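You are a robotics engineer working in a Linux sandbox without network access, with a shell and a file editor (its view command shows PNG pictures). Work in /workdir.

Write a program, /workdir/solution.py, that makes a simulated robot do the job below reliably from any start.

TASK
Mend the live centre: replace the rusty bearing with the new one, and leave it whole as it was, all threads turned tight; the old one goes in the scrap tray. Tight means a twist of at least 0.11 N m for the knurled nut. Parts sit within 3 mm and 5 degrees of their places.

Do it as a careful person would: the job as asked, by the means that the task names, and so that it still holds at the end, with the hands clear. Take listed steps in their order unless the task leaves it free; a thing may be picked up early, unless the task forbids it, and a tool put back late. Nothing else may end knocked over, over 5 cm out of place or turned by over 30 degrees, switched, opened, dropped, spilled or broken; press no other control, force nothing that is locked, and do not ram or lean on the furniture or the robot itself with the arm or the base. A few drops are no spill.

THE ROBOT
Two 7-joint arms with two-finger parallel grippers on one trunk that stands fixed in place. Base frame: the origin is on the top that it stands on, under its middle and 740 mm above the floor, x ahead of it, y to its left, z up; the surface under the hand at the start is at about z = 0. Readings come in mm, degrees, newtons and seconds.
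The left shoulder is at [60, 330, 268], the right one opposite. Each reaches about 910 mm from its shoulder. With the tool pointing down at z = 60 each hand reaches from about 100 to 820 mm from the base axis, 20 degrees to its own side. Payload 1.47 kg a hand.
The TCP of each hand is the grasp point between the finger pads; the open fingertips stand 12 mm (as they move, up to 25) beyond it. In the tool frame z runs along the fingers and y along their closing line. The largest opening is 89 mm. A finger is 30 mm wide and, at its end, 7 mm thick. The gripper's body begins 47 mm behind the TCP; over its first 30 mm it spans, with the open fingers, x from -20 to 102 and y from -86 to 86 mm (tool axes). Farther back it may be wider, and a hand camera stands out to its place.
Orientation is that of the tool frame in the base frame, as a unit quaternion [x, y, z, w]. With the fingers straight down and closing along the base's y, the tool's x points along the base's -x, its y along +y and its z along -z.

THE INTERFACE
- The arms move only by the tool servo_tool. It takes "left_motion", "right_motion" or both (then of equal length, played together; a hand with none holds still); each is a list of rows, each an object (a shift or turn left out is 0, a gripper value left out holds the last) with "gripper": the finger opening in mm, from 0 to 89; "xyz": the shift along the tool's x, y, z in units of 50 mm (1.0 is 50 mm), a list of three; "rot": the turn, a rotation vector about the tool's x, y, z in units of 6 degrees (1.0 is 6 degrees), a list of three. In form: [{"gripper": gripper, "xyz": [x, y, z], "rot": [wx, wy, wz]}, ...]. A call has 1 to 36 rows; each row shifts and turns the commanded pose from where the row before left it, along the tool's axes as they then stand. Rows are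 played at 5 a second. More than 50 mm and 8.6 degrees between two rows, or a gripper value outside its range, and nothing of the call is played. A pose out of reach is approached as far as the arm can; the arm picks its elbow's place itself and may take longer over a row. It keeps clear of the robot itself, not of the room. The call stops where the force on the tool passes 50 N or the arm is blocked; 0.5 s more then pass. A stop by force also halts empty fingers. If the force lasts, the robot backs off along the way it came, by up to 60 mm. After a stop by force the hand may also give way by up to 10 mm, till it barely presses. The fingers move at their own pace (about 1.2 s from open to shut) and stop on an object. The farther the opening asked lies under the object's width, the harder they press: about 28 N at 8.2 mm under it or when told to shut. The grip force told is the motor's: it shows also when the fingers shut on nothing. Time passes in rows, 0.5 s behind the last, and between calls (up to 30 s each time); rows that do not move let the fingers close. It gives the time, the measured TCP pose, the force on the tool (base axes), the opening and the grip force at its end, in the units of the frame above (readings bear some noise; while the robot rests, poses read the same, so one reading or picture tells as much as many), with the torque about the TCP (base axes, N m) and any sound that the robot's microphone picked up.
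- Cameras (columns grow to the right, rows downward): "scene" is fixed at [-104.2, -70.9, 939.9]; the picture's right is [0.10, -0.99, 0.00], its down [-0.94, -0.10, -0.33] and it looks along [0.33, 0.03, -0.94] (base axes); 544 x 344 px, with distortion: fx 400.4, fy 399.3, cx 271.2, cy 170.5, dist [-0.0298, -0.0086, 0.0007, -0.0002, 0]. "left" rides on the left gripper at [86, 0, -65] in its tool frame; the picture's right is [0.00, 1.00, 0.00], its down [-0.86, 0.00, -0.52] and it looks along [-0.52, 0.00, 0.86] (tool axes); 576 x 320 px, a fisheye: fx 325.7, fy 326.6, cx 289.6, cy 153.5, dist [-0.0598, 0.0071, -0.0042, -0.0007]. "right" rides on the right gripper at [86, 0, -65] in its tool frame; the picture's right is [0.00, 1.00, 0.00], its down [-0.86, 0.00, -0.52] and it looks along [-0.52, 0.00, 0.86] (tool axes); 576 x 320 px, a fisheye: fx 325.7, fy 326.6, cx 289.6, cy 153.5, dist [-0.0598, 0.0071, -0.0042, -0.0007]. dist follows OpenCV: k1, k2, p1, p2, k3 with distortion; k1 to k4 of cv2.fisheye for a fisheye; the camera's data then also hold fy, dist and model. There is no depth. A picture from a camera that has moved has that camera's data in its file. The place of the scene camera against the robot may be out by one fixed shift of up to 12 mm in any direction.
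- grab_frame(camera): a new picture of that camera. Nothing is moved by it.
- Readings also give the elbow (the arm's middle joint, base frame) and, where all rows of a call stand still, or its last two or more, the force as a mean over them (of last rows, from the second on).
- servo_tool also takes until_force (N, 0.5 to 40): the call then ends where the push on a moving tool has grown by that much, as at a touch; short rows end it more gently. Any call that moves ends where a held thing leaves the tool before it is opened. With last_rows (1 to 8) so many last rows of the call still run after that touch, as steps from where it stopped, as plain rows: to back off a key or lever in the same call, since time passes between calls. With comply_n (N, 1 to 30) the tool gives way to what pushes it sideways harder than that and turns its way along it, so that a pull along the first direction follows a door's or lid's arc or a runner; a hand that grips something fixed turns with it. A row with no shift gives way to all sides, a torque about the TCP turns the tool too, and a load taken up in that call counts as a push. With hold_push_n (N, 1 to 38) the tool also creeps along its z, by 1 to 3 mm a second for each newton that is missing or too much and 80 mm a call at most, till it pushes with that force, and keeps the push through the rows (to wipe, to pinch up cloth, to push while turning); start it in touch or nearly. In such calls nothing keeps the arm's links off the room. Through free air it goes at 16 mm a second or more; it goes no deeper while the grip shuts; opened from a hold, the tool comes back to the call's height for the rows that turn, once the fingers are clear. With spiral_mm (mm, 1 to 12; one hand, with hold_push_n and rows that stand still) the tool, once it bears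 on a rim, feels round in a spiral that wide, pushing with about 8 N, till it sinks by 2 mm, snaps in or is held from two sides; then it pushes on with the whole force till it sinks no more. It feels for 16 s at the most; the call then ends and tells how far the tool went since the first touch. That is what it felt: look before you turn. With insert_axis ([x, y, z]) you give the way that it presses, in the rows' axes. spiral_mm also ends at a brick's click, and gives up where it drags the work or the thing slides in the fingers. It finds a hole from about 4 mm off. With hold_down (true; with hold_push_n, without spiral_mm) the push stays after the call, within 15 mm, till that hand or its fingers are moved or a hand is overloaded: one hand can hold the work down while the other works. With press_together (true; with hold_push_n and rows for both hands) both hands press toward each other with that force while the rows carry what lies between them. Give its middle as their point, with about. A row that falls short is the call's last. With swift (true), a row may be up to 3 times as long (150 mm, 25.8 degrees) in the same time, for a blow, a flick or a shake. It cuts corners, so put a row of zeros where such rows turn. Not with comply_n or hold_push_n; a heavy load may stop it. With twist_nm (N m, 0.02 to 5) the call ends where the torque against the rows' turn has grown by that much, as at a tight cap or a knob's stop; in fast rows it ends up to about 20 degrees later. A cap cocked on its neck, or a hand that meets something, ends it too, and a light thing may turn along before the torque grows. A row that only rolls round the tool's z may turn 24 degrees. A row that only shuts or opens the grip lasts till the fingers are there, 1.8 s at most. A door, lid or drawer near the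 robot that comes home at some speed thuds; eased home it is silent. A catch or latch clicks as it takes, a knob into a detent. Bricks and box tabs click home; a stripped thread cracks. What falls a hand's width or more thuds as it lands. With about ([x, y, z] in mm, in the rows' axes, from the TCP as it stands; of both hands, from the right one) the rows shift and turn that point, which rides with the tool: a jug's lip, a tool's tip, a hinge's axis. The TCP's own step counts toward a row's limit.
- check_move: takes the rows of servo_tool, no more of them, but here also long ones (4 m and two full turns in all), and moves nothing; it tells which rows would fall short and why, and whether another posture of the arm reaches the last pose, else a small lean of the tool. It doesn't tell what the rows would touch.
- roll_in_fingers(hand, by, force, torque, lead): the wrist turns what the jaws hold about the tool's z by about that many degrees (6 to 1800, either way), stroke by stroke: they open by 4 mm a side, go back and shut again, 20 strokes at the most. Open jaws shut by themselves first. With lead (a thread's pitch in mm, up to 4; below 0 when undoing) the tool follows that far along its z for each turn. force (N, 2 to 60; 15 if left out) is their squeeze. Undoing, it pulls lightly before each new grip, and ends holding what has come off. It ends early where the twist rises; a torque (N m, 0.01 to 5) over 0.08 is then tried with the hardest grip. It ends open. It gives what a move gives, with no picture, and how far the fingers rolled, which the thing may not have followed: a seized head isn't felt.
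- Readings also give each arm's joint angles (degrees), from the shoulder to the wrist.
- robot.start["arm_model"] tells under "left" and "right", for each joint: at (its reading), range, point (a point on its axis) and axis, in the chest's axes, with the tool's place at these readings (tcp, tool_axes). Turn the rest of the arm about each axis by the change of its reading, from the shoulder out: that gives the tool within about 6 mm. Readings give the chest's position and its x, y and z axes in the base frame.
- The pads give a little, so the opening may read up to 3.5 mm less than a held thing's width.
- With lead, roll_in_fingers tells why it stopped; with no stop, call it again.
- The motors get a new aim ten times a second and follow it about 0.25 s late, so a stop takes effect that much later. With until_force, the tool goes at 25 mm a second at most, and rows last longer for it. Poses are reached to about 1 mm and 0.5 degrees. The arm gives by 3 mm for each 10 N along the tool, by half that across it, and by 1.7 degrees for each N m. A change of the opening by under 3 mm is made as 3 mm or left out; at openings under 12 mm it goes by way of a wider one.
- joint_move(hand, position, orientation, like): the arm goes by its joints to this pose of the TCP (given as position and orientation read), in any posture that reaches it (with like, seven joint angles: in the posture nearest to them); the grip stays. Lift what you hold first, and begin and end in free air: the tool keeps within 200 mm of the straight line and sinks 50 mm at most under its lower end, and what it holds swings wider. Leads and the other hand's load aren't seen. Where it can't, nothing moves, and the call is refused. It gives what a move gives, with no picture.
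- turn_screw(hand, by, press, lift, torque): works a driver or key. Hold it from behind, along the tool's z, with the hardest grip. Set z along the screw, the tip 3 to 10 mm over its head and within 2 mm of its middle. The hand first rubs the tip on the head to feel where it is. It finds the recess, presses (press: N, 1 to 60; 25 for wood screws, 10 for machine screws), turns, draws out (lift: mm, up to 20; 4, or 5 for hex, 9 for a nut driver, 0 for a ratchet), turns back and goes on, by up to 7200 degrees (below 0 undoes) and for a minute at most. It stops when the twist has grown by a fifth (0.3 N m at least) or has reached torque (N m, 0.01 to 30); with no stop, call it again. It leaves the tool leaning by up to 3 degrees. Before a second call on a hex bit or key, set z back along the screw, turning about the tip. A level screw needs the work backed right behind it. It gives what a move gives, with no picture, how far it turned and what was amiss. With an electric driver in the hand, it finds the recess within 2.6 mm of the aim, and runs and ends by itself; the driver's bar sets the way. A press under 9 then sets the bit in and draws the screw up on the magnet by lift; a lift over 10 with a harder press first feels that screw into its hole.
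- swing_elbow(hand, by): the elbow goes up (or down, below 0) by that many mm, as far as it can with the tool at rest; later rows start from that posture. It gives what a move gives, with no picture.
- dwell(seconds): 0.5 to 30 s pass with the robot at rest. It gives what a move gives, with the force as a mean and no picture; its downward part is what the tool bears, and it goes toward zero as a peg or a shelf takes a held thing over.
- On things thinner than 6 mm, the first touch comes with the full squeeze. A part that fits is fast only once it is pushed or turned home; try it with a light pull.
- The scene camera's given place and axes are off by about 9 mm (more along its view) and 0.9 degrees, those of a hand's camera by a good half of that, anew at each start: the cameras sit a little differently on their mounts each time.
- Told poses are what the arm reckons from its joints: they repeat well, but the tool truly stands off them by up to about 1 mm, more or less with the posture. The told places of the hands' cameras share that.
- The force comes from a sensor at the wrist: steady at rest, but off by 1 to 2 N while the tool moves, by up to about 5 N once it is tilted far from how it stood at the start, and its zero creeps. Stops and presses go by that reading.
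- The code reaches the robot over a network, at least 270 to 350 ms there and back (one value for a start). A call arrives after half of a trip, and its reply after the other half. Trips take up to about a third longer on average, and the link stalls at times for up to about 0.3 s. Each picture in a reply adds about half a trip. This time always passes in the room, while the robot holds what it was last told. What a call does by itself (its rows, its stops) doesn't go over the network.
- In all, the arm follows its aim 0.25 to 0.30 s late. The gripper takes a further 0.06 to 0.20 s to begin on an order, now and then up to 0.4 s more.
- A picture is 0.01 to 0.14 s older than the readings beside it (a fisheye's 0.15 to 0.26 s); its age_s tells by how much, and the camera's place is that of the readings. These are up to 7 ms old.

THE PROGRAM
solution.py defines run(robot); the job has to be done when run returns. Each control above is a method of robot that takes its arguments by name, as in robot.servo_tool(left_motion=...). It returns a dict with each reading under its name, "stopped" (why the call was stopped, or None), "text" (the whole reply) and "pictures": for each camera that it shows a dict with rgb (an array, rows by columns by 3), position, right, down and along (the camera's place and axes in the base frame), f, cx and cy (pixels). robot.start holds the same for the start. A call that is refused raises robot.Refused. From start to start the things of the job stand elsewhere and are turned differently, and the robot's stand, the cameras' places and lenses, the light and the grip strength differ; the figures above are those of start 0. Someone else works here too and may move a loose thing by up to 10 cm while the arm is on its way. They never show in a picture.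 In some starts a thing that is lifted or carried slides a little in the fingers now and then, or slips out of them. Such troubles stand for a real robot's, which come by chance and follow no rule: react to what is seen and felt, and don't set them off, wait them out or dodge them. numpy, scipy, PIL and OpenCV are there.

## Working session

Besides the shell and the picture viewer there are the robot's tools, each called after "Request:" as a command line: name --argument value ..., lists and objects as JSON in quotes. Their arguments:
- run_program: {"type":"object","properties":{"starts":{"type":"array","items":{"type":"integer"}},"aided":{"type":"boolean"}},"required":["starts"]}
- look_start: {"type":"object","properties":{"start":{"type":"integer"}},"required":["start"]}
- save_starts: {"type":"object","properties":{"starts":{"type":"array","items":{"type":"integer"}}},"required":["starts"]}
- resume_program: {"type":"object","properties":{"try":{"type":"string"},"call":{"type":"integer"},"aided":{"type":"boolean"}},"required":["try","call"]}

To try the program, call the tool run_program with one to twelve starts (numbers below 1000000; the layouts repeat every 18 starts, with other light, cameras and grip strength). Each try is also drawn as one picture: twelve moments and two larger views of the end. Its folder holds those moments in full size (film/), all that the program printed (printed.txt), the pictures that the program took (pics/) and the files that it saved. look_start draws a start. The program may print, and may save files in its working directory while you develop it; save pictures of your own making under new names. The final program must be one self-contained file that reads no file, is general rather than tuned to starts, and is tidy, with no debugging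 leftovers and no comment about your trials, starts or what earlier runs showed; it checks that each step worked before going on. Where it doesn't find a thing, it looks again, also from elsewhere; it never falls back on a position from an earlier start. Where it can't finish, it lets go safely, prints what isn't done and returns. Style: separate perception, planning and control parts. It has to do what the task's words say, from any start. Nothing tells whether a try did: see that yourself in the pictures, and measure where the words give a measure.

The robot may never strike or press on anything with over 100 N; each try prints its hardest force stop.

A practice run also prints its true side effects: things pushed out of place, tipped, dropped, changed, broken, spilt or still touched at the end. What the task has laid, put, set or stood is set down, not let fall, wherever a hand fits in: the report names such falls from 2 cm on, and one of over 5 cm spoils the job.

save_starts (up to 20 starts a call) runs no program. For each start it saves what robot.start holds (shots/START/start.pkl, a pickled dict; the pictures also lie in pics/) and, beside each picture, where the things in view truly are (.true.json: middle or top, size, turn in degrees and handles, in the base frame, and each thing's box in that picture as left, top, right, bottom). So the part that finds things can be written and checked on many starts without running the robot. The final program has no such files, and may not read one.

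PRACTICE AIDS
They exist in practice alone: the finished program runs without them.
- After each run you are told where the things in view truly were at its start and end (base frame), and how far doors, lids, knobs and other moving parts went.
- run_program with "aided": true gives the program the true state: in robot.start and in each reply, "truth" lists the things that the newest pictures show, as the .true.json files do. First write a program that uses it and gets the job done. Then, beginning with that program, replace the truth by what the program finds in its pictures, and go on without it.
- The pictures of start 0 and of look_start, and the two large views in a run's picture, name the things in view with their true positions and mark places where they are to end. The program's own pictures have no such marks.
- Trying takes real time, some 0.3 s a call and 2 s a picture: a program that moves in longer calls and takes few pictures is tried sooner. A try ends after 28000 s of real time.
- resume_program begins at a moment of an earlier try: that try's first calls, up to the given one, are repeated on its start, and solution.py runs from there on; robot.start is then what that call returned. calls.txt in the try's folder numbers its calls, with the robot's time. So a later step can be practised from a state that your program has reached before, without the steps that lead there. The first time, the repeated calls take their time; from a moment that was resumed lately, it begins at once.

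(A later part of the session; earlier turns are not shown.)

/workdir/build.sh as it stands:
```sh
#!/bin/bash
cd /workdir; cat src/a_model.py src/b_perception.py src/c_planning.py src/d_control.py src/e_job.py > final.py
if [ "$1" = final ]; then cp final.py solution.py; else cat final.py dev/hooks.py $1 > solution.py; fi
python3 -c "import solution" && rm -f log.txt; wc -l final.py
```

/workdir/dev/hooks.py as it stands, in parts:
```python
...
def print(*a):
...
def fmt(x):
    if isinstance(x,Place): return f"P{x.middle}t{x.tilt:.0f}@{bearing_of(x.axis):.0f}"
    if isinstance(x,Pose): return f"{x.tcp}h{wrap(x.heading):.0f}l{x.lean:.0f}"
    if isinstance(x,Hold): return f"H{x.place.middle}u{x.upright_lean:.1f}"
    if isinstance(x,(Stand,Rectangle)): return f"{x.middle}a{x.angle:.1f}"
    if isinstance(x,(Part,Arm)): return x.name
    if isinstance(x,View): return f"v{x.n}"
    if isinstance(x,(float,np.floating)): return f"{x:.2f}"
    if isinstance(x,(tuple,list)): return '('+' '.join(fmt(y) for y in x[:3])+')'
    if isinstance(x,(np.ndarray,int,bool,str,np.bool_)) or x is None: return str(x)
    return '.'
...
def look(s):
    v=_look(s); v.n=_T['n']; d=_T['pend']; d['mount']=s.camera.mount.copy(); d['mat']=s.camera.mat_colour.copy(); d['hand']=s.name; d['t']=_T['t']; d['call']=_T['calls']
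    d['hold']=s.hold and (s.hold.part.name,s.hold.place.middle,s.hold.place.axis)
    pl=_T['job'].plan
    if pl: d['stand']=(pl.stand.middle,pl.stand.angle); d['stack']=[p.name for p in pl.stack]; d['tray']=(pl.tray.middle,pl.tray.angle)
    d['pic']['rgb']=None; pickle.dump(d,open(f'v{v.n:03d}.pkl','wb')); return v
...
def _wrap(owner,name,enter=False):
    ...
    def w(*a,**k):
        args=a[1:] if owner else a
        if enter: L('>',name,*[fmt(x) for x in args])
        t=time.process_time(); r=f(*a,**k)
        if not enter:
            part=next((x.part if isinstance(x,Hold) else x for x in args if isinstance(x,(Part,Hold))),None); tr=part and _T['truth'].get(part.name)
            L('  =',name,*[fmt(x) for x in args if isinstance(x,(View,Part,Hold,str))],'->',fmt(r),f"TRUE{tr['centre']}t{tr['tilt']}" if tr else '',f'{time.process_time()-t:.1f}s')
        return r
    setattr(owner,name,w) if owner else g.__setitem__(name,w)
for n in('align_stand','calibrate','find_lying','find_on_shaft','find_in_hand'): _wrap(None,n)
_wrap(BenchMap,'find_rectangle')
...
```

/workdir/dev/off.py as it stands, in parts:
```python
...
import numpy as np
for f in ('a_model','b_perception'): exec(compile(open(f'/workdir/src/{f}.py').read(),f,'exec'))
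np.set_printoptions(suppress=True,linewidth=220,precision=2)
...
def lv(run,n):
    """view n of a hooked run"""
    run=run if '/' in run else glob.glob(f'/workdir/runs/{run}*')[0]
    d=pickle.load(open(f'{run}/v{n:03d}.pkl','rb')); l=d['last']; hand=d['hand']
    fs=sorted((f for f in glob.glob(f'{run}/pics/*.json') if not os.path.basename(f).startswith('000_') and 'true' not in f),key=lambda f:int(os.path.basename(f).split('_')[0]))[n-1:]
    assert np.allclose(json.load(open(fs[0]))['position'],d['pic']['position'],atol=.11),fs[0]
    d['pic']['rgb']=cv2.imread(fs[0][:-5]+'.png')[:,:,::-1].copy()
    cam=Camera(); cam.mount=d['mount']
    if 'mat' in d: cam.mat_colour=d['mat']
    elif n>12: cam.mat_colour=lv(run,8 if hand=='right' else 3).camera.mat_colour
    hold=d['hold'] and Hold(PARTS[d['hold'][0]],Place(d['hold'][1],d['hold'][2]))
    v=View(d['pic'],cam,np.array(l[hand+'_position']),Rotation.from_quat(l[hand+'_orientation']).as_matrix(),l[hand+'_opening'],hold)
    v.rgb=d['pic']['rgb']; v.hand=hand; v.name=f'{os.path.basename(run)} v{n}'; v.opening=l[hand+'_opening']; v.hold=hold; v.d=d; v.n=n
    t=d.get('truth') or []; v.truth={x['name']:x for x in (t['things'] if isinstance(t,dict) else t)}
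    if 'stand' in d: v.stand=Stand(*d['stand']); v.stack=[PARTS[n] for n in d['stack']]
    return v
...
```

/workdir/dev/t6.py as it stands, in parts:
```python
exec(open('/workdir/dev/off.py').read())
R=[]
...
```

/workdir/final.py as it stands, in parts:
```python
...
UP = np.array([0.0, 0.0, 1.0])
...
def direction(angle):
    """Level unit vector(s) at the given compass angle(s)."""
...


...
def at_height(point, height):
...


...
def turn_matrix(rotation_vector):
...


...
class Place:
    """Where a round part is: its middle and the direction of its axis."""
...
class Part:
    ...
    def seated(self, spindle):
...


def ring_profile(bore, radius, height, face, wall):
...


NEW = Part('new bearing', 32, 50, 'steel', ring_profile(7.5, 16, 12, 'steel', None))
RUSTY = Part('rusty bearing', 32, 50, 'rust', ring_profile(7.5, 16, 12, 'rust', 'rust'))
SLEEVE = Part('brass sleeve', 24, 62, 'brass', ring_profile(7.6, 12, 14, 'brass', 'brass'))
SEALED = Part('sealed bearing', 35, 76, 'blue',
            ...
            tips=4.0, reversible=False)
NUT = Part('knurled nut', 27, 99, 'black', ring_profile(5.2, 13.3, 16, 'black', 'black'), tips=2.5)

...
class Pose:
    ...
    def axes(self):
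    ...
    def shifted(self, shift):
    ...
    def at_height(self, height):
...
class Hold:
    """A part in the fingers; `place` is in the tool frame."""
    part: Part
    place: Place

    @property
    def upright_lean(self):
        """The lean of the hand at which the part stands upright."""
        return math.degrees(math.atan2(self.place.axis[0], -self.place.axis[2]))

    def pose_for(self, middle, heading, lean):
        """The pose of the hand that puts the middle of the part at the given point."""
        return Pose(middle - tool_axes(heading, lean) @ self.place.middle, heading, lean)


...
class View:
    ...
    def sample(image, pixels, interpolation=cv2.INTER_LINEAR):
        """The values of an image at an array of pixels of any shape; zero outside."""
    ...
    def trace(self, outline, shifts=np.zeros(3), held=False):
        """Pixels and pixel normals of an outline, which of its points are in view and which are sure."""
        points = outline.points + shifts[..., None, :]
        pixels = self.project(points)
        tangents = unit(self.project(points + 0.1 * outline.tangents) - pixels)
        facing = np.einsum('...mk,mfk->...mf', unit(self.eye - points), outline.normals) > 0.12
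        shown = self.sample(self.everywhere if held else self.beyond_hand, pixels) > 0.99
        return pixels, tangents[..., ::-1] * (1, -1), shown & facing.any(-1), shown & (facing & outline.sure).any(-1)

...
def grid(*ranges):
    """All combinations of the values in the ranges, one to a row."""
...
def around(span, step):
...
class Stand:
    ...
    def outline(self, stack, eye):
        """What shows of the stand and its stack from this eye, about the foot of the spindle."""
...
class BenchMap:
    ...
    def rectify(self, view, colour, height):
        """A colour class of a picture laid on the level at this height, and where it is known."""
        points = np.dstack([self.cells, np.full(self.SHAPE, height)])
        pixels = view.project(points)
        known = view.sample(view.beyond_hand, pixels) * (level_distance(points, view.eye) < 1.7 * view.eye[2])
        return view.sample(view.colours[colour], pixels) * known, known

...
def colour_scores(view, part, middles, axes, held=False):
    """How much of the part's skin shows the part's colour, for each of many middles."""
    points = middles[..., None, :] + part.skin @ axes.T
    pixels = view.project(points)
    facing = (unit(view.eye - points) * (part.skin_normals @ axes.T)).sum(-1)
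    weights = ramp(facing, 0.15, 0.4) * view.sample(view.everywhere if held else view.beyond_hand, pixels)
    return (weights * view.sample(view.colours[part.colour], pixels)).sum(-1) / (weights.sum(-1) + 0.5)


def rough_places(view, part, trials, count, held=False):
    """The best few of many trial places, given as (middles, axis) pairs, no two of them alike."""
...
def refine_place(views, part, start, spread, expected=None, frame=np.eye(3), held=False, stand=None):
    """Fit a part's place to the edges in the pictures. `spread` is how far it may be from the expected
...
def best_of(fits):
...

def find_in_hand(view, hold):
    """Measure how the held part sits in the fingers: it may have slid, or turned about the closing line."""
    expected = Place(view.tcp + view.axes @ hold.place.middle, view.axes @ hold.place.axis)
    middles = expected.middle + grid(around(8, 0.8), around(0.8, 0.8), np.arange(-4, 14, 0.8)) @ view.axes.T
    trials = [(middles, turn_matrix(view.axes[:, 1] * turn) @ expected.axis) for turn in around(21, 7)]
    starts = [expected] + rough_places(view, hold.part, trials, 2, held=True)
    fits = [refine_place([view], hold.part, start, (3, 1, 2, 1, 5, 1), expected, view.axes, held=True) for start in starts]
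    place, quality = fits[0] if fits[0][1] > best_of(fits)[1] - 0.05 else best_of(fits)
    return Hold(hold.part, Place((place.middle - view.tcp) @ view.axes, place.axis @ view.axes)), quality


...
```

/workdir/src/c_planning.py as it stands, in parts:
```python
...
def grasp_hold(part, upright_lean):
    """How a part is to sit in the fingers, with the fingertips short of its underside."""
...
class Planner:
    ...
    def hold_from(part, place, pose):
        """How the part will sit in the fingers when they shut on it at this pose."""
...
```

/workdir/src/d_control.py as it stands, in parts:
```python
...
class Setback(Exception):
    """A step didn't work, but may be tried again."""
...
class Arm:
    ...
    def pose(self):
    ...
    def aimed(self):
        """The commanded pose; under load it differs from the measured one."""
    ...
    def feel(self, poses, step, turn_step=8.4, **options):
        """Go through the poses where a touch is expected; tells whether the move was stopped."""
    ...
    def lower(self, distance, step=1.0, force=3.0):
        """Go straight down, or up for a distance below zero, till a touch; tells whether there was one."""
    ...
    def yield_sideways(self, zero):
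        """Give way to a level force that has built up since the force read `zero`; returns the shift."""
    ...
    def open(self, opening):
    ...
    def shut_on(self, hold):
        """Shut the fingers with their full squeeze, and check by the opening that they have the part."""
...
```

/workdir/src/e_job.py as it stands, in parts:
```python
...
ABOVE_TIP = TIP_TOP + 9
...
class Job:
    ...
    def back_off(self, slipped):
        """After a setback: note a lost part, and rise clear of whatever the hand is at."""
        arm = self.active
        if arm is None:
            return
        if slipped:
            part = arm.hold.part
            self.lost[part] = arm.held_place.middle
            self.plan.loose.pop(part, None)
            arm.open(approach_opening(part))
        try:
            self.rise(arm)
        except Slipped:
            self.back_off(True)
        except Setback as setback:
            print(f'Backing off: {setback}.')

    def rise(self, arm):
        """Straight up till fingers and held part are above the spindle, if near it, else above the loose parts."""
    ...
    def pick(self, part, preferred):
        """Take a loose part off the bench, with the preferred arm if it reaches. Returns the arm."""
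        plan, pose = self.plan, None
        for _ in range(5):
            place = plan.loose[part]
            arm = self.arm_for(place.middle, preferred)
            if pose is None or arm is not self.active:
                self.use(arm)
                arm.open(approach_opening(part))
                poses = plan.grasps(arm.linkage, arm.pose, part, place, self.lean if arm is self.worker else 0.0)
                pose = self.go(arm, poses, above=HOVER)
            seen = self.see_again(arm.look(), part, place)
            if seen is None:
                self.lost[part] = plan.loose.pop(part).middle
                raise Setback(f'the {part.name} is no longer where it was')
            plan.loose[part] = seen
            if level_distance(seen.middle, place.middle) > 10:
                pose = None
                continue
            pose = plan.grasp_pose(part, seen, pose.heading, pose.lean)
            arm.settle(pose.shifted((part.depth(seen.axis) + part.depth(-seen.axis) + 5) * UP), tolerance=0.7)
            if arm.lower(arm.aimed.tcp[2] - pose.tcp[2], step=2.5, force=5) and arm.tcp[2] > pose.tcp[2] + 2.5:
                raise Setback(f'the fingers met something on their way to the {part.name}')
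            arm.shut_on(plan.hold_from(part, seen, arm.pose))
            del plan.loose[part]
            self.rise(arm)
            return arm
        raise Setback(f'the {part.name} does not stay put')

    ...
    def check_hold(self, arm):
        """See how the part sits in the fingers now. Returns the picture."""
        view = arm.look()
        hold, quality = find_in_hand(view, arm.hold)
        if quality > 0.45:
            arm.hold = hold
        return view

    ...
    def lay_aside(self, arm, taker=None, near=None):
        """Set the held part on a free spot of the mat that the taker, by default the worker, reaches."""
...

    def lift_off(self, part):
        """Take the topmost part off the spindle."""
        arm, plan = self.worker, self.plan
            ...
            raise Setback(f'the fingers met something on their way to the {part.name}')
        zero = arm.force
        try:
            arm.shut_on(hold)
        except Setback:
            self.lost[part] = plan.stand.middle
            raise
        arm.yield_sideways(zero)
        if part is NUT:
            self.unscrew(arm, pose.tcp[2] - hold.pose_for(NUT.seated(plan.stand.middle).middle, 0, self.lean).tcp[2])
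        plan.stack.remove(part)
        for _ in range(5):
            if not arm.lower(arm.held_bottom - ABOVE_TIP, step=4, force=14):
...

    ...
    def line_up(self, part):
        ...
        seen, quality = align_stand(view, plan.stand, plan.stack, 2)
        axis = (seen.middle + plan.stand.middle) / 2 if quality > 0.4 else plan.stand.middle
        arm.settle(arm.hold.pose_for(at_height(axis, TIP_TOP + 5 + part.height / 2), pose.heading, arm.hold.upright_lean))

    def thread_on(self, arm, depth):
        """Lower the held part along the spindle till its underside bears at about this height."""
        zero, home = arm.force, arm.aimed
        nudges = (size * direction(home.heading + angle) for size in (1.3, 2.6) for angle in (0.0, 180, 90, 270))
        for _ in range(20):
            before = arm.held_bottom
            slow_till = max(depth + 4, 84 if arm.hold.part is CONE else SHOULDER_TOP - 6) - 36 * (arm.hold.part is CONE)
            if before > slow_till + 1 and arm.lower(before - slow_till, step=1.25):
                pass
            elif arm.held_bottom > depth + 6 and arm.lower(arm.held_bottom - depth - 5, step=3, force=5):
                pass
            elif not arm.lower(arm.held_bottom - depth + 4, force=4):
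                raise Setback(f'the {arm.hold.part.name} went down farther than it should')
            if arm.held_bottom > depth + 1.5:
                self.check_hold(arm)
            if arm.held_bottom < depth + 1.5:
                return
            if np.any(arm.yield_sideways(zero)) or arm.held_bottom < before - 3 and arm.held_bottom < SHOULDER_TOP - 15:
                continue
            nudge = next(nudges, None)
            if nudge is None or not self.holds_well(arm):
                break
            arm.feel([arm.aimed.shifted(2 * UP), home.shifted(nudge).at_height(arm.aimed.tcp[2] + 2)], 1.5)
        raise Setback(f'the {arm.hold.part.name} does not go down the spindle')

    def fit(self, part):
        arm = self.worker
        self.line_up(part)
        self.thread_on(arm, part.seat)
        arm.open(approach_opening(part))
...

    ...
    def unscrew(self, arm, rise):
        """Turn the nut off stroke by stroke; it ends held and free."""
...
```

```bash
cd /workdir && python3 - <<'EOF'
def sub(f,a,b,cnt=1):
    s=open(f).read(); assert s.count(a)>=1,(f,a); open(f,'w').write(s.replace(a,b) if cnt==0 else s.replace(a,b,cnt))
def between(f,a,b,new):
    s=open(f).read(); i=s.index(a); j=s.index(b,i) if b else len(s); open(f,'w').write(s[:i]+new+s[j:])
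open('dev/ed.py','w').write('''def sub(f,a,b,cnt=1):
    f='/workdir/'+f; s=open(f).read(); assert s.count(a)>=1,(f,a); open(f,'w').write(s.replace(a,b) if cnt==0 else s.replace(a,b,cnt))
def between(f,a,b,new):
    f='/workdir/'+f; s=open(f).read(); i=s.index(a); j=s.index(b,i) if b else len(s); open(f,'w').write(s[:i]+new+s[j:])
A,B,C,D,E=('src/'+n+'.py' for n in ('a_model','b_perception','c_planning','d_control','e_job'))
''')
A,B,C,D,E=('src/'+n+'.py' for n in ('a_model','b_perception','c_planning','d_control','e_job'))
sub(A,'''    """A part in the fingers; `place` is in the tool frame."""
    part: Part
    place: Place
''','''    """A part in the fingers. `place` is where it is in the tool frame, `sight` where the camera sees it."""
    part: Part
    place: Place
    sight: Place = None
''')
sub(A,"ring_profile(5.2, 13.3, 16, 'black', 'black')","ring_profile(5.8, 13.1, 16, 'black', 'black')")
sub(A,"ring_profile(7.5, 16, 12, 'steel', None)","ring_profile(7.8, 15.8, 12, 'steel', None)")
sub(A,"ring_profile(7.5, 16, 12, 'rust', 'rust')","ring_profile(7.8, 15.7, 12, 'rust', 'rust')")
sub(A,"ring_profile(7.6, 12, 14, 'brass', 'brass')","ring_profile(7.8, 11.9, 14, 'brass', 'brass')")
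sub(B,"""        return pixels, tangents[..., ::-1] * (1, -1), shown & facing.any(-1), shown & (facing & outline.sure).any(-1)""",
"""        return pixels, tangents[..., ::-1] * (1, -1), shown & facing.any(-1), shown & (facing & (outline.sure | held)).any(-1)""")
sub(B,'''    """How much of the part's skin shows the part's colour, for each of many middles."""
    points''','''    """How much of the part's skin shows the part's colour, for each of many middles. A held part needs no such proof."""
    if held:
        return np.ones(middles.shape[:-1])
    points''')
sub(B,"view.sample(view.everywhere if held else view.beyond_hand, pixels)\n    return (weights","view.sample(view.beyond_hand, pixels)\n    return (weights")
between(B,'def find_in_hand',None,'''def sight_in_hand(view, hold, stand, shifts, turns, spread):
    """The best fit of the held part, in the tool frame, among shifts and turns from where it was last seen."""
    last = hold.sight or hold.place
    expected = Place(view.tcp + view.axes @ last.middle, view.axes @ last.axis)
    trials = [(expected.middle + shifts @ view.axes.T, turn_matrix(view.axes[:, 1] * turn) @ expected.axis) for turn in turns]
    fits = [refine_place([view], hold.part, start, spread, expected, view.axes, held=True, stand=stand)
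            for start in [expected] + rough_places(view, hold.part, trials, 2, held=True)]
    place, quality = fits[0] if fits[0][1] > best_of(fits)[1] - 0.05 else best_of(fits)
    return Place((place.middle - view.tcp) @ view.axes, place.axis @ view.axes), quality


def learn_hold(view, hold, stand):
    """Note how a part that has just been grasped looks, while it still rests where it lay."""
    sight, quality = sight_in_hand(view, hold, stand, grid(around(2.5, 0.5), around(1.5, 0.5), [0]), [0], (2, 1, 0.02, 0.02, 1, 0.02))
    return replace(hold, sight=sight), quality


def find_in_hand(view, hold, stand):
    """Measure how far the held part has slid, or turned about the closing line, since it was last seen."""
    slides, turns = np.arange(-4, 16, 0.7), around(21, 7)
    sight, quality = sight_in_hand(view, hold, stand, grid([0], [0], slides), turns, (0.02, 0.3, 3, 0.02, 1, 0.02))
    other, other_quality = sight_in_hand(view, hold, stand, grid(around(8, 0.8), [0], slides), turns, (3, 0.3, 3, 0.02, 5, 0.02))
    if other_quality > quality + 0.2:
        sight, quality = other, other_quality
    last = hold.sight or hold.place
    shift, turn = (sight.middle - last.middle) * (1, 0, 1), np.degrees(np.cross(last.axis, sight.axis)) * (0, 1, 0)
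    if np.linalg.norm(shift) < 0.8 and abs(turn[1]) < 3:
        return hold, quality
    return Hold(hold.part, Place(hold.place.middle + shift, turn_matrix(turn * (abs(turn[1]) >= 3)) @ hold.place.axis), sight), quality
''')
sub(E,"hold, quality = find_in_hand(view, arm.hold)\n        if quality > 0.45:","hold, quality = find_in_hand(view, arm.hold, self.plan.stand)\n        if quality > 0.3:")
sub(E,"""            arm.shut_on(plan.hold_from(part, seen, arm.pose))
            del plan.loose[part]
""","""            arm.shut_on(plan.hold_from(part, seen, arm.pose))
            del plan.loose[part]
            arm.hold, _ = learn_hold(arm.look(), arm.hold, plan.stand)
""")
between(E,"        zero = arm.force\n        try:\n            arm.shut_on(hold)","        for _ in range(5):\n            if not arm.lower(arm.held_bottom - ABOVE_TIP","""        zero = arm.force
        try:
            self.grip_on_spindle(arm, hold)
        except Setback:
            self.lost[part] = plan.stand.middle
            raise
        if part is NUT:
            self.unscrew(arm, pose.tcp[2] - hold.pose_for(NUT.seated(plan.stand.middle).middle, 0, self.lean).tcp[2])
        arm.hold, _ = learn_hold(arm.look(), arm.hold, plan.stand)
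        plan.stack.remove(part)
""")
sub(E,'''    def lift_off(self, part):''','''    def grip_on_spindle(self, arm, hold):
        """Shut the fingers on a part of the stack. They centre on it, which tells where the axis lies along their closing line."""
        zero, stand = arm.force, self.plan.stand
        arm.shut_on(hold)
        arm.yield_sideways(zero)
        closing = direction(arm.pose.heading + 90)
        self.plan.stand = replace(stand, middle=stand.middle + 0.4 * closing * np.clip((arm.tcp - stand.middle) @ closing, -1.5, 1.5))

    def lift_off(self, part):''')
sub(E,"""        zero = arm.force
        arm.shut_on(grasp_hold(NUT, self.lean))
        arm.yield_sideways(zero)
""","""        self.grip_on_spindle(arm, grasp_hold(NUT, self.lean))
""")
sub(E,"""        axis = (seen.middle + plan.stand.middle) / 2 if quality > 0.4 else plan.stand.middle
""","""        ahead = direction(pose.heading)
        axis = plan.stand.middle + 0.5 * (quality > 0.4) * ahead * ((seen.middle - plan.stand.middle) @ ahead)
""")
between(E,"    def thread_on(","    def fit(",'''    def thread_on(self, arm, depth):
        """Lower the held part along the spindle till its underside bears at about this height. Where it
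        catches on an edge, lean on that and give way sideways; on a flat, try a little to each side."""
        zero, home, part = arm.force, arm.aimed, arm.hold.part
        nudges = (size * direction(home.heading + angle) for size in (1.8, 3.4) for angle in (0.0, 180, 90, 270))
        for _ in range(20):
            before = arm.held_bottom
            touched = arm.lower(before - depth + 4, step=1.5, force=5)
            if arm.held_bottom > depth + 1.5 or not touched:
                self.check_hold(arm)
            if arm.held_bottom < depth + 1.5:
                if touched:
                    return
                break
            caught_at = arm.held_bottom
            arm.feel([arm.aimed.shifted(-1.5 * UP)], 1)
            if np.any(arm.yield_sideways(zero)) or arm.held_bottom < caught_at - 0.8 or caught_at < before - 2:
                arm.feel([arm.aimed.at_height(arm.tcp[2] + 0.5)], 1)
                continue
            nudge = next(nudges, None)
            if nudge is None or abs(arm.hold.upright_lean - home.lean) > 9:
                break
            arm.feel([arm.aimed.shifted(3.5 * UP), home.shifted(nudge).at_height(arm.aimed.tcp[2] + 3.5)], 1.5)
            before = arm.held_bottom
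        self.rise(arm)
        self.lay_aside(arm)
        raise Setback(f'the {part.name} does not go down the spindle')

''')
sub(E,"or caught_at < before - 2:","or caught_at < before - 5:")
sub(E,"            before = arm.held_bottom\n        self.rise(arm)","        self.rise(arm)")
sub('dev/hooks.py',"'find_on_shaft','find_in_hand')","'find_on_shaft','find_in_hand','learn_hold')")
sub('dev/hooks.py','''return f"H{x.place.middle}u{x.upright_lean:.1f}"''','''return f"H{x.place.middle}u{x.upright_lean:.1f}"+(f"s{x.sight.middle}u{Hold(x.part,x.sight).upright_lean:.1f}" if x.sight else '')''')
sub('dev/hooks.py',"""f"TRUE{tr['centre']}t{tr['tilt']}" if tr else ''""","""(f"TRUE{tr['centre']}t{tr['tilt']}"+(f"inhand{(np.array(tr['centre'])-args[0].tcp)@args[0].axes}" if name in('find_in_hand','learn_hold') else '')) if tr else ''""")
sub('dev/hooks.py',"if isinstance(x,(View,Part,Hold,str))],'->'","if isinstance(x,(View,Part,str))],'->'")
sub('dev/hooks.py',"d['hold']=s.hold and (s.hold.part.name,s.hold.place.middle,s.hold.place.axis)","d['hold']=s.hold and (s.hold.part.name,s.hold.place.middle,s.hold.place.axis); d['sight']=s.hold and s.hold.sight and (s.hold.sight.middle,s.hold.sight.axis)")
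sub('dev/off.py',"Place(d['hold'][1],d['hold'][2]))","Place(d['hold'][1],d['hold'][2]),d.get('sight') and Place(*d['sight']))")
EOF
cat > dev/t2.py <<'EOF'
exec(open('/workdir/dev/off.py').read())
for ns,z in (((39,40,41,42,43,44),20.5),((25,),1.9),((28,),20.8),((31,),19.9),((36,),20.5),((19,),19.3)):
    h=None
    for n in ns:
        v=lv('016',n); p=v.hold.part; t=time.time()
        if h is None: h,q=learn_hold(v,Hold(p,Place(np.array([0,0,z]),-UP)),v.stand); print(p.name,'ref',h.sight.middle,Hold(p,h.sight).upright_lean,q)
        h,q=find_in_hand(v,h,v.stand)
        print(n,h.place.middle,round(h.upright_lean,1),round(q,2),'true',(np.array(v.truth[p.name]['centre'])-v.tcp)@v.axes,v.truth[p.name]['tilt'],round(time.time()-t,1))
EOF
python3 dev/t2.py; ./build.sh
```

```text
new bearing ref [-1.54 -0.06 20.5 ] 0.10172323933243273 0.7594974906526933
39 [ 0.   0.  20.5] -0.0 0.78 true [ 0.36 -0.12 20.7 ] 0 0.1
40 [ 0.   0.  20.5] -0.0 0.6 true [-0.2  -0.01 20.61] 2 0.1
41 [ 0.   0.  20.5] -0.0 0.55 true [-0.01 -0.22 20.43] 3 0.1
42 [ 0.   0.  20.5] -0.0 0.62 true [ 0.41 -0.63 20.24] 2 0.1
43 [ 0.    0.   21.38] 0.0 0.54 true [ 0.34 -0.43 20.04] 0 0.1
44 [ 0.    0.   21.38] 0.0 0.58 true [-0.07  0.62 20.12] 0 0.1
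steel cone ref [-0.92 -0.02  1.9 ] -0.3097507134074777 0.5303568465062262
25 [0.  0.  1.9] -0.0 0.52 true [-0.07  0.86  1.7 ] 1 0.2
sealed bearing ref [-2.03 -1.09 20.8 ] 1.7476034640984237 0.678623581542877
28 [ 0.   0.  20.8] -0.0 0.69 true [-0.87 -0.54 20.2 ] 0 0.3
brass sleeve ref [-1.07 -0.84 19.9 ] 0.8386106503972663 0.6287046357913199
31 [ 0.   0.  19.9] -0.0 0.63 true [-0.09 -0.56 18.9 ] 0 0.2
rusty bearing ref [-0.79 -0.94 20.5 ] -0.14941514282927887 0.6968718518752344
36 [ 0.   0.  20.5] -0.0 0.68 true [-0.45 -0.24 21.3 ] 0 0.2
knurled nut ref [ 0.9   0.18 19.3 ] -0.9807042345632694 0.791565645261788
19 [ 0.   0.  19.3] -0.0 0.8 true [ 1.02  0.02 19.5 ] 1 0.1
1793 final.py
```

Request:
run_program --starts '[5,0]' --aided true

```text
start 5: the program ran to its end; ended at 2714 s after 972 calls; force stops 2, the hardest at 50 N; side effects: none; picture: runs/017_start5/film.png
truly, at the start (base frame, mm): new bearing middle [318.0, 85.0, 6.0], turned 66.0 degrees; steel cone middle [225.0, 40.0, 74.0], turned -90.0 degrees; knurled nut middle [225.0, 40.0, 107.0], turned -90.0 degrees; centre scrap top [209.0, -151.0, 4.0], turned -67.0 degrees; leaflet middle [553.0, -1.0, 133.0], turned -76.0 degrees; scrap tray middle [209.0, -151.0, 14.0], turned -67.0 degrees; bearing box middle [580.0, -290.0, 11.0], turned -104.0 degrees
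truly, at the end (base frame, mm): steel cone middle [225.0, 40.0, 74.0], turned -91.0 degrees; knurled nut middle [225.0, 40.0, 107.0], turned 89.0 degrees; rusty bearing middle [214.0, -150.0, 10.0], turned -126.0 degrees; centre scrap top [209.0, -151.0, 4.0], turned -67.0 degrees; tool box lid middle [619.0, 510.0, 167.0], turned to -0.0 degrees (shut 0.0, open 105.0); bearing box middle [580.0, -290.0, 11.0], turned -104.0 degrees; leaflet middle [588.0, 30.0, 133.0], turned -83.0 degrees; tool box middle [620.0, 510.0, 62.0], turned -88.0 degrees
truly, parts that move: tool box lid turns from 0 (shut) to 105 (open) degrees: -0 at the start, -0 to -0 on the way, -0 at the end
[662 c288] Trying to screw the knurled nut tight: the knurled nut is no longer where it was.
[954 c379] Trying to screw the knurled nut tight: the nut is not seen on the spindle.
[1240 c479] Trying to screw the knurled nut tight: the left hand did not get where it was sent.
[1423 c541] Trying to screw the knurled nut tight: the right hand finds no way to where it is needed.
[1891 c683] Trying to screw the knurled nut tight: the nut is not seen on the spindle.
[2504 c905] Trying to screw the knurled nut tight: the left hand did not get where it was sent.
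[2509 c907] Trying to screw the knurled nut tight: the left hand did not get where it was sent.
[2706 c970] Trying to screw the knurled nut tight: the right hand did not get where it was sent.
[2706 c970] Stopped: could not screw the knurled nut tight. Not done: screw the knurled nut tight; see that the rusty bearing lies in the tray.

start 0: the program ran to its end; ended at 1553 s after 579 calls; force stops 0; side effects: none; picture: runs/017_start0/film.png
truly, at the start (base frame, mm): new bearing middle [349.0, -7.0, 6.0], turned -149.0 degrees; steel cone middle [225.0, 40.0, 74.0], turned -90.0 degrees; knurled nut middle [225.0, 40.0, 107.0], turned -90.0 degrees; centre scrap top [155.0, -136.0, 4.0], turned -71.0 degrees; leaflet middle [534.0, -14.0, 133.0], turned -90.0 degrees; scrap tray middle [155.0, -136.0, 14.0], turned -71.0 degrees; bearing box middle [580.0, -290.0, 11.0], turned -104.0 degrees
truly, at the end (base frame, mm): new bearing middle [349.0, -7.0, 6.0], turned -149.0 degrees; brass sleeve middle [128.0, 148.0, 7.0], turned -77.0 degrees; sealed bearing middle [309.0, 173.0, 6.0], turned -97.0 degrees; steel cone middle [283.0, -106.0, 24.0], turned -106.0 degrees; knurled nut middle [221.0, 173.0, 8.0], turned -65.0 degrees; rusty bearing middle [158.0, -128.0, 10.0], turned -127.0 degrees; centre scrap top [155.0, -136.0, 4.0], turned -71.0 degrees; scrap tray middle [155.0, -136.0, 14.0], turned -71.0 degrees; leaflet middle [534.0, -14.0, 133.0], turned -90.0 degrees; turned collar middle [590.0, -800.0, 28.0], turned 90.0 degrees
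truly, parts that move: tool box lid turns from 0 (shut) to 105 (open) degrees: -0 at the start, -0 to -0 on the way, -0 at the end
[336 c127] Trying to take off the steel cone: the steel cone did not come down on a free floor.
[531 c220] Trying to fit the new bearing: the new bearing is no longer where it was.
[654 c265] Trying to fit the new bearing: the new bearing is no longer where it was.
[704 c279] Trying to fit the new bearing: the new bearing is no longer where it was.
[746 c293] Trying to fit the new bearing: the new bearing is no longer where it was.
[784 c307] Trying to fit the new bearing: the new bearing is no longer where it was.
[1148 c433] Trying to fit the new bearing: the new bearing is nowhere to be seen.
[1194 c452] Trying to fit the new bearing: the new bearing is no longer where it was.
[1544 c577] Trying to fit the new bearing: the new bearing is nowhere to be seen.
[1544 c577] Stopped: could not fit the new bearing. Not done: fit the new bearing; fit the brass sleeve; fit the sealed bearing; fit the steel cone; screw the knurled nut tight; see that the rusty bearing lies in the tray.
```

```bash
cd /workdir; cat > dev/lg.sh <<'EOF'
#!/bin/bash
# lg.sh run from_call to_call [grep]
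awk -v a=$2 -v b=$3 '{match($0,/ c[0-9]+\]/); c=substr($0,RSTART+2,RLENGTH-3)+0; if(c>=a&&c<=b)print}' /workdir/runs/$1*/log.txt | grep -E "${4:-.}" | sed -E 's/ q \[[^]]*\]//; s/^\[[0-9]+ //; s/ +/ /g; s/\[ /[/g; s/until_force/uf/; s/stopped in row ([0-9]+) \([a-z ]*\): the/STOP\1/; s/ [0-9.]+s$//; s/servo //' | cut -c1-${W:-170}
EOF
chmod +x dev/lg.sh; dev/lg.sh 017_start5 200 380 | grep -v ' r 3 \[' | head -130
```

```text
c200] > thread_on right 50
c201] r 36 {'uf': 5} [224.9 40. 123.8] h66 l0.3 F [-0.2 -0.3 0.3] Tz 0.0 op 31.9 STOP16 force on the t 
c202] = find_in_hand v44 -> (H[-0.2 0. 21.9]u0.2s[-0.8 -0.6 21.9]u-0.3 0.58) TRUE[225.0, 41.0, 103.0]t1inhand[0.8 -0.3 20.8]
c203] r 4 [225. 40.3 123.9] h66 l0.1 F [-1.4 -3.7 3.7] Tz 0.01 op 31.9 
c205] r 5 [225.1 39.8 124.7] h66 l0.4 F [-0.1 0. -0.1] Tz 0.0 op 31.9 
c206] r 36 {'uf': 5} [224.9 39.6 123.5] h66 l0.4 F [-0.4 0. 0.3] Tz 0.0 op 31.9 STOP3 force on the to 
c207] = find_in_hand v45 -> (H[-0.2 0. 21.9]u0.2s[-0.8 -0.6 21.9]u-0.3 0.60) TRUE[225.0, 41.0, 103.0]t0inhand[1.2 -0.4 20.5]
c208] r 4 [224.7 39.6 123.4] h66 l0.4 F [-1.3 -1.4 2.7] Tz 0.0 op 31.9 
c209] r 7 [225.9 41.9 126. ] h66 l0.4 F [-0.3 -1.8 -0.4] Tz 0.01 op 31.9 
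c210] r 36 {'uf': 5} [225.8 42.1 125.3] h66 l0.5 F [-0.3 -0.8 0.3] Tz 0.0 op 31.9 STOP4 force on the to 
c211] = find_in_hand v46 -> (H[-0.2 0. 21.9]u0.2s[-0.8 -0.6 21.9]u-0.3 0.56) TRUE[226.0, 43.0, 105.0]t0inhand[0.7 -0.3 20.3]
c212] r 4 [225.8 42.1 125.3] h66 l0.3 F [-0.9 -1.3 2.6] Tz -0.01 op 31.9 
c213] r 8 [224. 38.7 127.4] h66 l-0.1 F [0.1 -0.1 -0.6] Tz -0.01 op 31.9 
c214] r 36 {'uf': 5} [224.7 39. 76.9] h66 l0.0 F [0.5 0.7 1. ] Tz 0.0 op 31.9 STOP36 force on the t 
c215] r 2 [224.7 39. 76.8] h66 l0.0 F [-0.2 -0.2 0.2] Tz 0.0 op 48.1 
c216] r 4 [223.8 38.9 143. ] h66 l-0.2 F [-0.1 0.3 -0.2] Tz 0.0 op 48.1 
c217] = find_on_shaft v47 new bearing -> (P[224.5 40.2 56.2]t4@52 0.66) TRUE[225.0, 40.0, 56.0]t0
c217] > attempt fit the brass sleeve .
c217] > line_up brass sleeve
c217] > pick brass sleeve right
c218] r 2 [223.7 39.1 143.9] h66 l-0.2 F [-0.3 0.2 -0.1] Tz 0.0 op 39.9 
c220] r 17 [283.9 232.1 86.7] h70 l0.1 F [0. 0.3 0. ] Tz 0.0 op 39.9 
c221] = find_lying v48 brass sleeve -> (P[284.1 232.7 6.8]t0@122 0.75) TRUE[285.0, 232.0, 7.0]t0
c222] r 4 [283.5 233.1 46. ] h70 l0.1 F [-0.1 0.1 0.2] Tz -0.01 op 39.9 
c224] r 10 {'uf': 5} [284.5 232.1 26.6] h70 l0.1 F [0. -0.1 0.3] Tz 0.0 op 39.9 
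c226] = learn_hold v49 -> (H[0.4 -0. 19.8]u0.1s[0.9 -1. 19.8]u-0.1 0.62) TRUE[284.0, 232.0, 7.0]t0inhand[-0.4 -0.4 19.9]
c227] r 17 {'uf': 20} [284.7 232.2 86.9] h70 l0.0 F [0.1 -0.2 -0.3] Tz 0.0 op 23.5 
c229] = find_in_hand v50 -> (H[0.4 -0. 19.8]u0.1s[0.9 -1. 19.8]u-0.1 0.62) TRUE[284.0, 232.0, 67.0]t0inhand[-0.4 -0.4 19.8]
c231] r 21 [225.3 40. 146.4] h66 l0.2 F [-0.1 -0.1 0.1] Tz -0.01 op 23.5 
c232] = find_in_hand v51 -> (H[0.4 -0. 19.8]u0.1s[0.9 -1. 19.8]u-0.1 0.54) TRUE[225.0, 40.0, 127.0]t0inhand[-0.2 -0.3 19.4]
c232] = align_stand v51 -> ([224.3 40.4 0.1]a90.0 0.76)
c234] > thread_on right 62
c235] r 36 {'uf': 5} [224.9 39.9 89.1] h66 l0.2 F [0.1 0.3 0.2] Tz 0.0 op 23.5 
c236] r 5 {'uf': 5} [224.9 40. 88.7] h66 l0.4 F [-0.1 0. 0.6] Tz 0.0 op 23.5 STOP2 force on the to 
c237] r 2 [225. 40. 88.6] h66 l0.2 F [-0.2 -0.4 0.7] Tz 0.0 op 39.7 
c238] r 4 [224.6 40.5 144.3] h66 l0.2 F [-0.1 0. 0.1] Tz -0.01 op 39.7 
c239] = find_on_shaft v52 brass sleeve -> (P[223.6 40.1 68.7]t1@121 0.53) TRUE[225.0, 40.0, 69.0]t0
c239] > attempt fit the sealed bearing .
c239] > line_up sealed bearing
c239] > pick sealed bearing right
c240] r 2 [224.5 40.5 144.2] h66 l0.2 F [-0.1 -0.2 0.2] Tz 0.0 op 50.8 
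c242] r 17 [115.4 147.3 85.8] h80 l-0.4 F [-0.2 -0.1 0.3] Tz -0.01 op 50.8 
c243] = find_lying v53 sealed bearing -> (P[115.2 147.7 5.5]t0@-4 0.92) TRUE[116.0, 147.0, 6.0]t0
c244] r 4 [114.6 147.3 42.1] h80 l-0.2 F [-0.2 0. 0. ] Tz 0.0 op 50.8 
c246] r 9 {'uf': 5} [115.8 147.4 26. ] h80 l-0.2 F [0.2 0.1 0.4] Tz -0.01 op 50.8 
c248] = learn_hold v54 -> (H[0.2 -0. 20.5]u-0.2s[0.5 -0.9 20.5]u0.4 0.65) TRUE[116.0, 147.0, 6.0]t0inhand[-0.4 0.2 20.2]
c249] r 17 {'uf': 20} [115.7 147.6 86.5] h80 l-0.2 F [0.2 -0.2 -0.2] Tz -0.01 op 34.4 
c251] = find_in_hand v55 -> (H[0.2 -0. 20.5]u-0.2s[0.5 -0.9 20.5]u0.4 0.58) TRUE[116.0, 148.0, 66.0]t0inhand[0.6 0.2 20.4]
c253] r 21 [224.5 39.5 146.2] h66 l0.1 F [0. 0.1 -0.3] Tz -0.01 op 34.4 
c254] = find_in_hand v56 -> (H[0.2 -0. 20.5]u-0.2s[0.5 -0.9 20.5]u0.4 0.66) TRUE[225.0, 40.0, 126.0]t0inhand[0.6 0.3 20.2]
c254] = align_stand v56 -> ([224.5 40.8 0.1]a89.9 0.65)
c255] > thread_on right 76
c256] r 32 {'uf': 5} [225.2 40.1 102. ] h66 l-0.4 F [-0.2 0.1 0.6] Tz 0.0 op 34.4 STOP29 force on the t 
c257] r 2 [225.2 40.1 101.9] h66 l-0.4 F [0. -0.3 0.2] Tz 0.0 op 50.8 
c258] r 4 [224.9 40.4 142.8] h66 l-0.4 F [-0.2 0. 0.1] Tz -0.01 op 50.8 
c259] = find_on_shaft v57 sealed bearing -> (P[224.2 41. 81.3]t1@-2 0.83) TRUE[225.0, 40.0, 82.0]t0
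c259] > attempt fit the steel cone .
c259] > line_up steel cone
c259] > pick steel cone right
c260] r 2 [224.8 40.2 143.6] h66 l-0.4 F [-0.3 -0.2 0.2] Tz -0.01 op 72.9 
c262] r 17 [331.3 -79.1 86. ] h40 l0.3 F [0. 0.1 0.5] Tz -0.01 op 72.9 
c263] = find_lying v58 steel cone -> (P[332.1 -79.2 23.8]t0@64 0.89) TRUE[333.0, -80.0, 24.0]t0
c267] r 23 {'uf': 5} [332.2 -78.6 25.6] h40 l0.1 F [0. -0.2 0.2] Tz -0.01 op 72.9 
c269] = learn_hold v59 -> (H[-0.5 0. 1.8]u0.2s[-1.1 -1. 1.8]u-0.1 0.69) TRUE[332.0, -79.0, 24.0]t0inhand[-0.6 0.1 1.8]
c270] r 17 {'uf': 20} [332.2 -78.8 85.2] h40 l-0.1 F [-0.1 -0.1 -4.7] Tz -0.01 op 56.7 
c272] = find_in_hand v60 -> (H[-0.5 0. 1.8]u0.2s[-1.1 -1. 1.8]u-0.1 0.60) TRUE[331.0, -79.0, 83.0]t0inhand[-0.9 -0.6 2.1]
c274] r 21 [225.5 40.1 146.2] h66 l0.2 F [0.1 -0.1 -4.8] Tz -0.01 op 56.7 
c275] = find_in_hand v61 -> (H[-0.5 0. 2.6]u0.2s[-1.1 -1.1 2.6]u-0.5 0.61) TRUE[225.0, 40.0, 144.0]t0inhand[-0.3 -0.4 2.2]
c275] = align_stand v61 -> ([224.5 40.3 -0.1]a90.2 0.71)
c279] > thread_on right 51
c280] r 36 {'uf': 5} [225.1 40.1 89. ] h66 l0.1 F [0.9 0.6 -4.3] Tz -0.01 op 56.7 
c281] r 13 {'uf': 5} [225.2 40. 77.2] h66 l0.1 F [0.9 0.8 -5. ] Tz -0.01 op 56.7 STOP10 force on the t 
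c282] r 2 [225.5 40.7 76.8] h66 l0.2 F [0. 0. 0.2] Tz -0.01 op 72.9 
c283] r 4 [224.7 40.6 137.9] h66 l0.2 F [-0.2 -0.1 0.4] Tz -0.02 op 72.9 
c284] = find_on_shaft v62 steel cone -> (P[224.3 40.3 74.6]t0@-11 0.63) TRUE[225.0, 40.0, 74.0]t0
c284] > attempt screw the knurled nut tight .
c284] > line_up knurled nut
c284] > pick knurled nut right
c285] r 2 [224.6 40.6 137.8] h66 l0.2 F [0. -0.1 0.4] Tz -0.01 op 42.8 
c287] r 17 [223.9 172.9 87.3] h70 l-0.0 F [0. 0.1 0.3] Tz -0.01 op 42.8 
c288] = find_lying v63 knurled nut -> (P[223.8 172.5 8. ]t0@-157 0.57) TRUE[224.0, 172.0, 8.0]t0
c288] !! Trying to screw the knurled nut tight: the knurled nut is no longer where it was.
c288] > line_up knurled nut
c288] > find knurled nut
c289] r 2 [224. 172.9 87.3] h70 l-0.0 F [-0.2 0.1 0.4] Tz -0.01 op 88.4 
c291] r 21 [223.5 197.5 200.3] h80 l0.0 F [0.2 0.2 0.3] Tz -0.01 op 88.4 
c292] = find_lying v64 knurled nut -> (P[223.8 172.5 8. ]t0@113 0.70) TRUE[224.0, 172.0, 8.0]t0
c292] = find_lying v64 knurled nut -> (P[217. 70. 25.7]t53@-56 0.70) TRUE[224.0, 172.0, 8.0]t0
c294] r 17 [224.2 172.3 150.6] h80 l0.0 F [0.2 0.2 0.1] Tz -0.01 op 88.4 
c295] = find_lying v65 knurled nut -> (P[223.4 172.4 8. ]t0@-106 0.70) TRUE[224.0, 172.0, 8.0]t0
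c295] = find_lying v65 knurled nut -> (P[236. 68.7 25.6]t48@-110 0.63) TRUE[224.0, 172.0, 8.0]t0
c297] r 16 [223.6 172.1 149.9] h-20 l0.0 F [0.2 0.1 0.1] Tz -0.01 op 88.4 
c298] = find_lying v66 knurled nut -> (P[223.5 172.8 8. ]t0@128 0.86) TRUE[224.0, 172.0, 8.0]t0
c298] = inspect knurled nut -> P[223.6 172.5 8.4]t1@-178 TRUE[224.0, 172.0, 8.0]t0
c298] > pick knurled nut right
c299] r 2 [223.6 172.1 149.9] h-20 l0.0 F [0. -0.2 0.1] Tz -0.01 op 42.8 
c301] r 17 [224.4 172.2 87.6] h-20 l0.0 F [-0.1 0.1 0.3] Tz -0.01 op 42.8 
c302] = find_lying v67 knurled nut -> (P[223.2 172.8 7.9]t0@176 0.80) TRUE[224.0, 172.0, 8.0]t0
c303] r 4 [223.3 173.3 47.9] h-20 l0.0 F [0.3 0.1 0.2] Tz -0.01 op 42.8 
c304] r 11 {'uf': 5} [223.5 172.9 27.4] h-20 l0.0 F [0. 0.1 0.4] Tz -0.01 op 42.8 
c306] = learn_hold v68 -> (H[-0.2 0. 19.5]u-0.0s[-0.2 -0.5 19.5]u-0.5 0.78) TRUE[225.0, 173.0, 8.0]t0inhand[1.3 -0.6 19.4]
c307] r 18 {'uf': 20} [223.4 172.6 88.6] h-20 l0.0 F [0.3 -0.2 -0.4] Tz -0.02 op 26.5 
c309] = find_in_hand v69 -> (H[-0.2 0. 19.5]u-0.0s[-0.2 -0.5 19.5]u-0.5 0.80) TRUE[224.0, 172.0, 69.0]t0inhand[0.8 0.4 19.4]
c311] r 21 [225.2 40.5 148.3] h66 l0.2 F [0.2 0. -0.6] Tz -0.02 op 26.5 
c312] = find_in_hand v70 -> (H[-0.2 0. 20.5]u-0.0s[-0.2 -0.6 20.5]u-0.9 0.71) TRUE[226.0, 41.0, 129.0]t0inhand[0.7 0.5 19.3]
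c312] = align_stand v70 -> ([224.4 40.5 0.2]a90.0 0.75)
c313] > thread_on right 108.70
c314] r 10 {'uf': 5} [225.3 40.2 137.8] h66 l0.2 F [-0.2 -0.2 0.5] Tz -0.01 op 26.5 STOP8 force on the to 
c315] > run_down right 10.00
c315] = nut_window -> (-44.02 175.98)
c316] r 16 {'twist_nm': 0.08} [224.6 40.3 137.1] h-43 l0.1 F [0.1 0.1 -0.3] Tz -0.02 op 26.5 
c317] r 2 [224.6 40.4 137. ] h-44 l0.1 F [0. -0.4 0.1] Tz -0.02 op 35.7 
c318] r 31 [224.5 40.6 136.5] h176 l-0.1 F [0.2 -0.1 0.3] Tz -0.01 op 35.7 
c320] r 30 {'twist_nm': 0.08} [225.4 39.5 135.7] h-44 l0.0 F [2.5 -1.3 0.4] Tz 0.01 op 27.3 
c321] r 6 {'uf': 4.5} [225.4 39.6 135.7] h-44 l0.0 F [0.7 -0.1 0.3] Tz -0.03 op 27.3 STOP3 force on the to 
c322] = nut_is_caught -> True
c323] r 2 [225.4 39.6 135.6] h-44 l0.1 F [0.2 0.2 0.5] Tz -0.02 op 35.9 
c324] r 31 [224.4 41.3 134.6] h176 l0.1 F [0. 0. 0.3] Tz -0.01 op 35.9 
c327] r 30 {'twist_nm': 0.08} [225.6 39.4 133.3] h-44 l0.5 F [4.3 -1.5 0.3] Tz 0.01 op 27.3 
c328] r 2 [225.4 39.6 132.1] h-44 l0.4 F [0.1 -0.1 0.3] Tz -0.01 op 35.9 
c329] r 31 [224.6 40.5 134.6] h176 l-0.2 F [0. 0.2 0.2] Tz -0.01 op 35.9 
c331] r 30 {'twist_nm': 0.08} [225.3 39.8 133.7] h-45 l0.0 F [3.1 0.1 0.2] Tz 0.0 op 26.5 
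c332] r 2 [224.2 40.5 135. ] h-44 l0.0 F [0. 0.2 0.4] Tz -0.01 op 35.7 
c333] r 31 [224.6 40.4 134.2] h176 l0.0 F [0.1 0. 0.4] Tz -0.01 op 35.7 
c335] r 30 {'twist_nm': 0.08} [225.2 39.6 133.4] h-44 l0.1 F [3.2 1.1 0.1] Tz 0.01 op 27.3 
c336] r 2 [224.5 40. 134.4] h-44 l0.0 F [-0.1 0.2 0.6] Tz -0.01 op 36.3 
c337] r 31 [224.7 40.2 133.9] h176 l-0.1 F [0.1 -0.1 0.2] Tz -0.02 op 36.3 
c339] r 30 {'twist_nm': 0.08} [225.5 39.6 133. ] h-44 l-0.1 F [2.7 1.3 0.5] Tz 0.01 op 26.9 
c340] r 2 [224.4 39.9 134. ] h-44 l-0.2 F [-0.1 0.1 0.4] Tz -0.01 op 35.9 
c341] r 31 [224.9 39.9 133.1] h176 l0.1 F [-0.1 -0.1 0.3] Tz -0.01 op 35.9 
```

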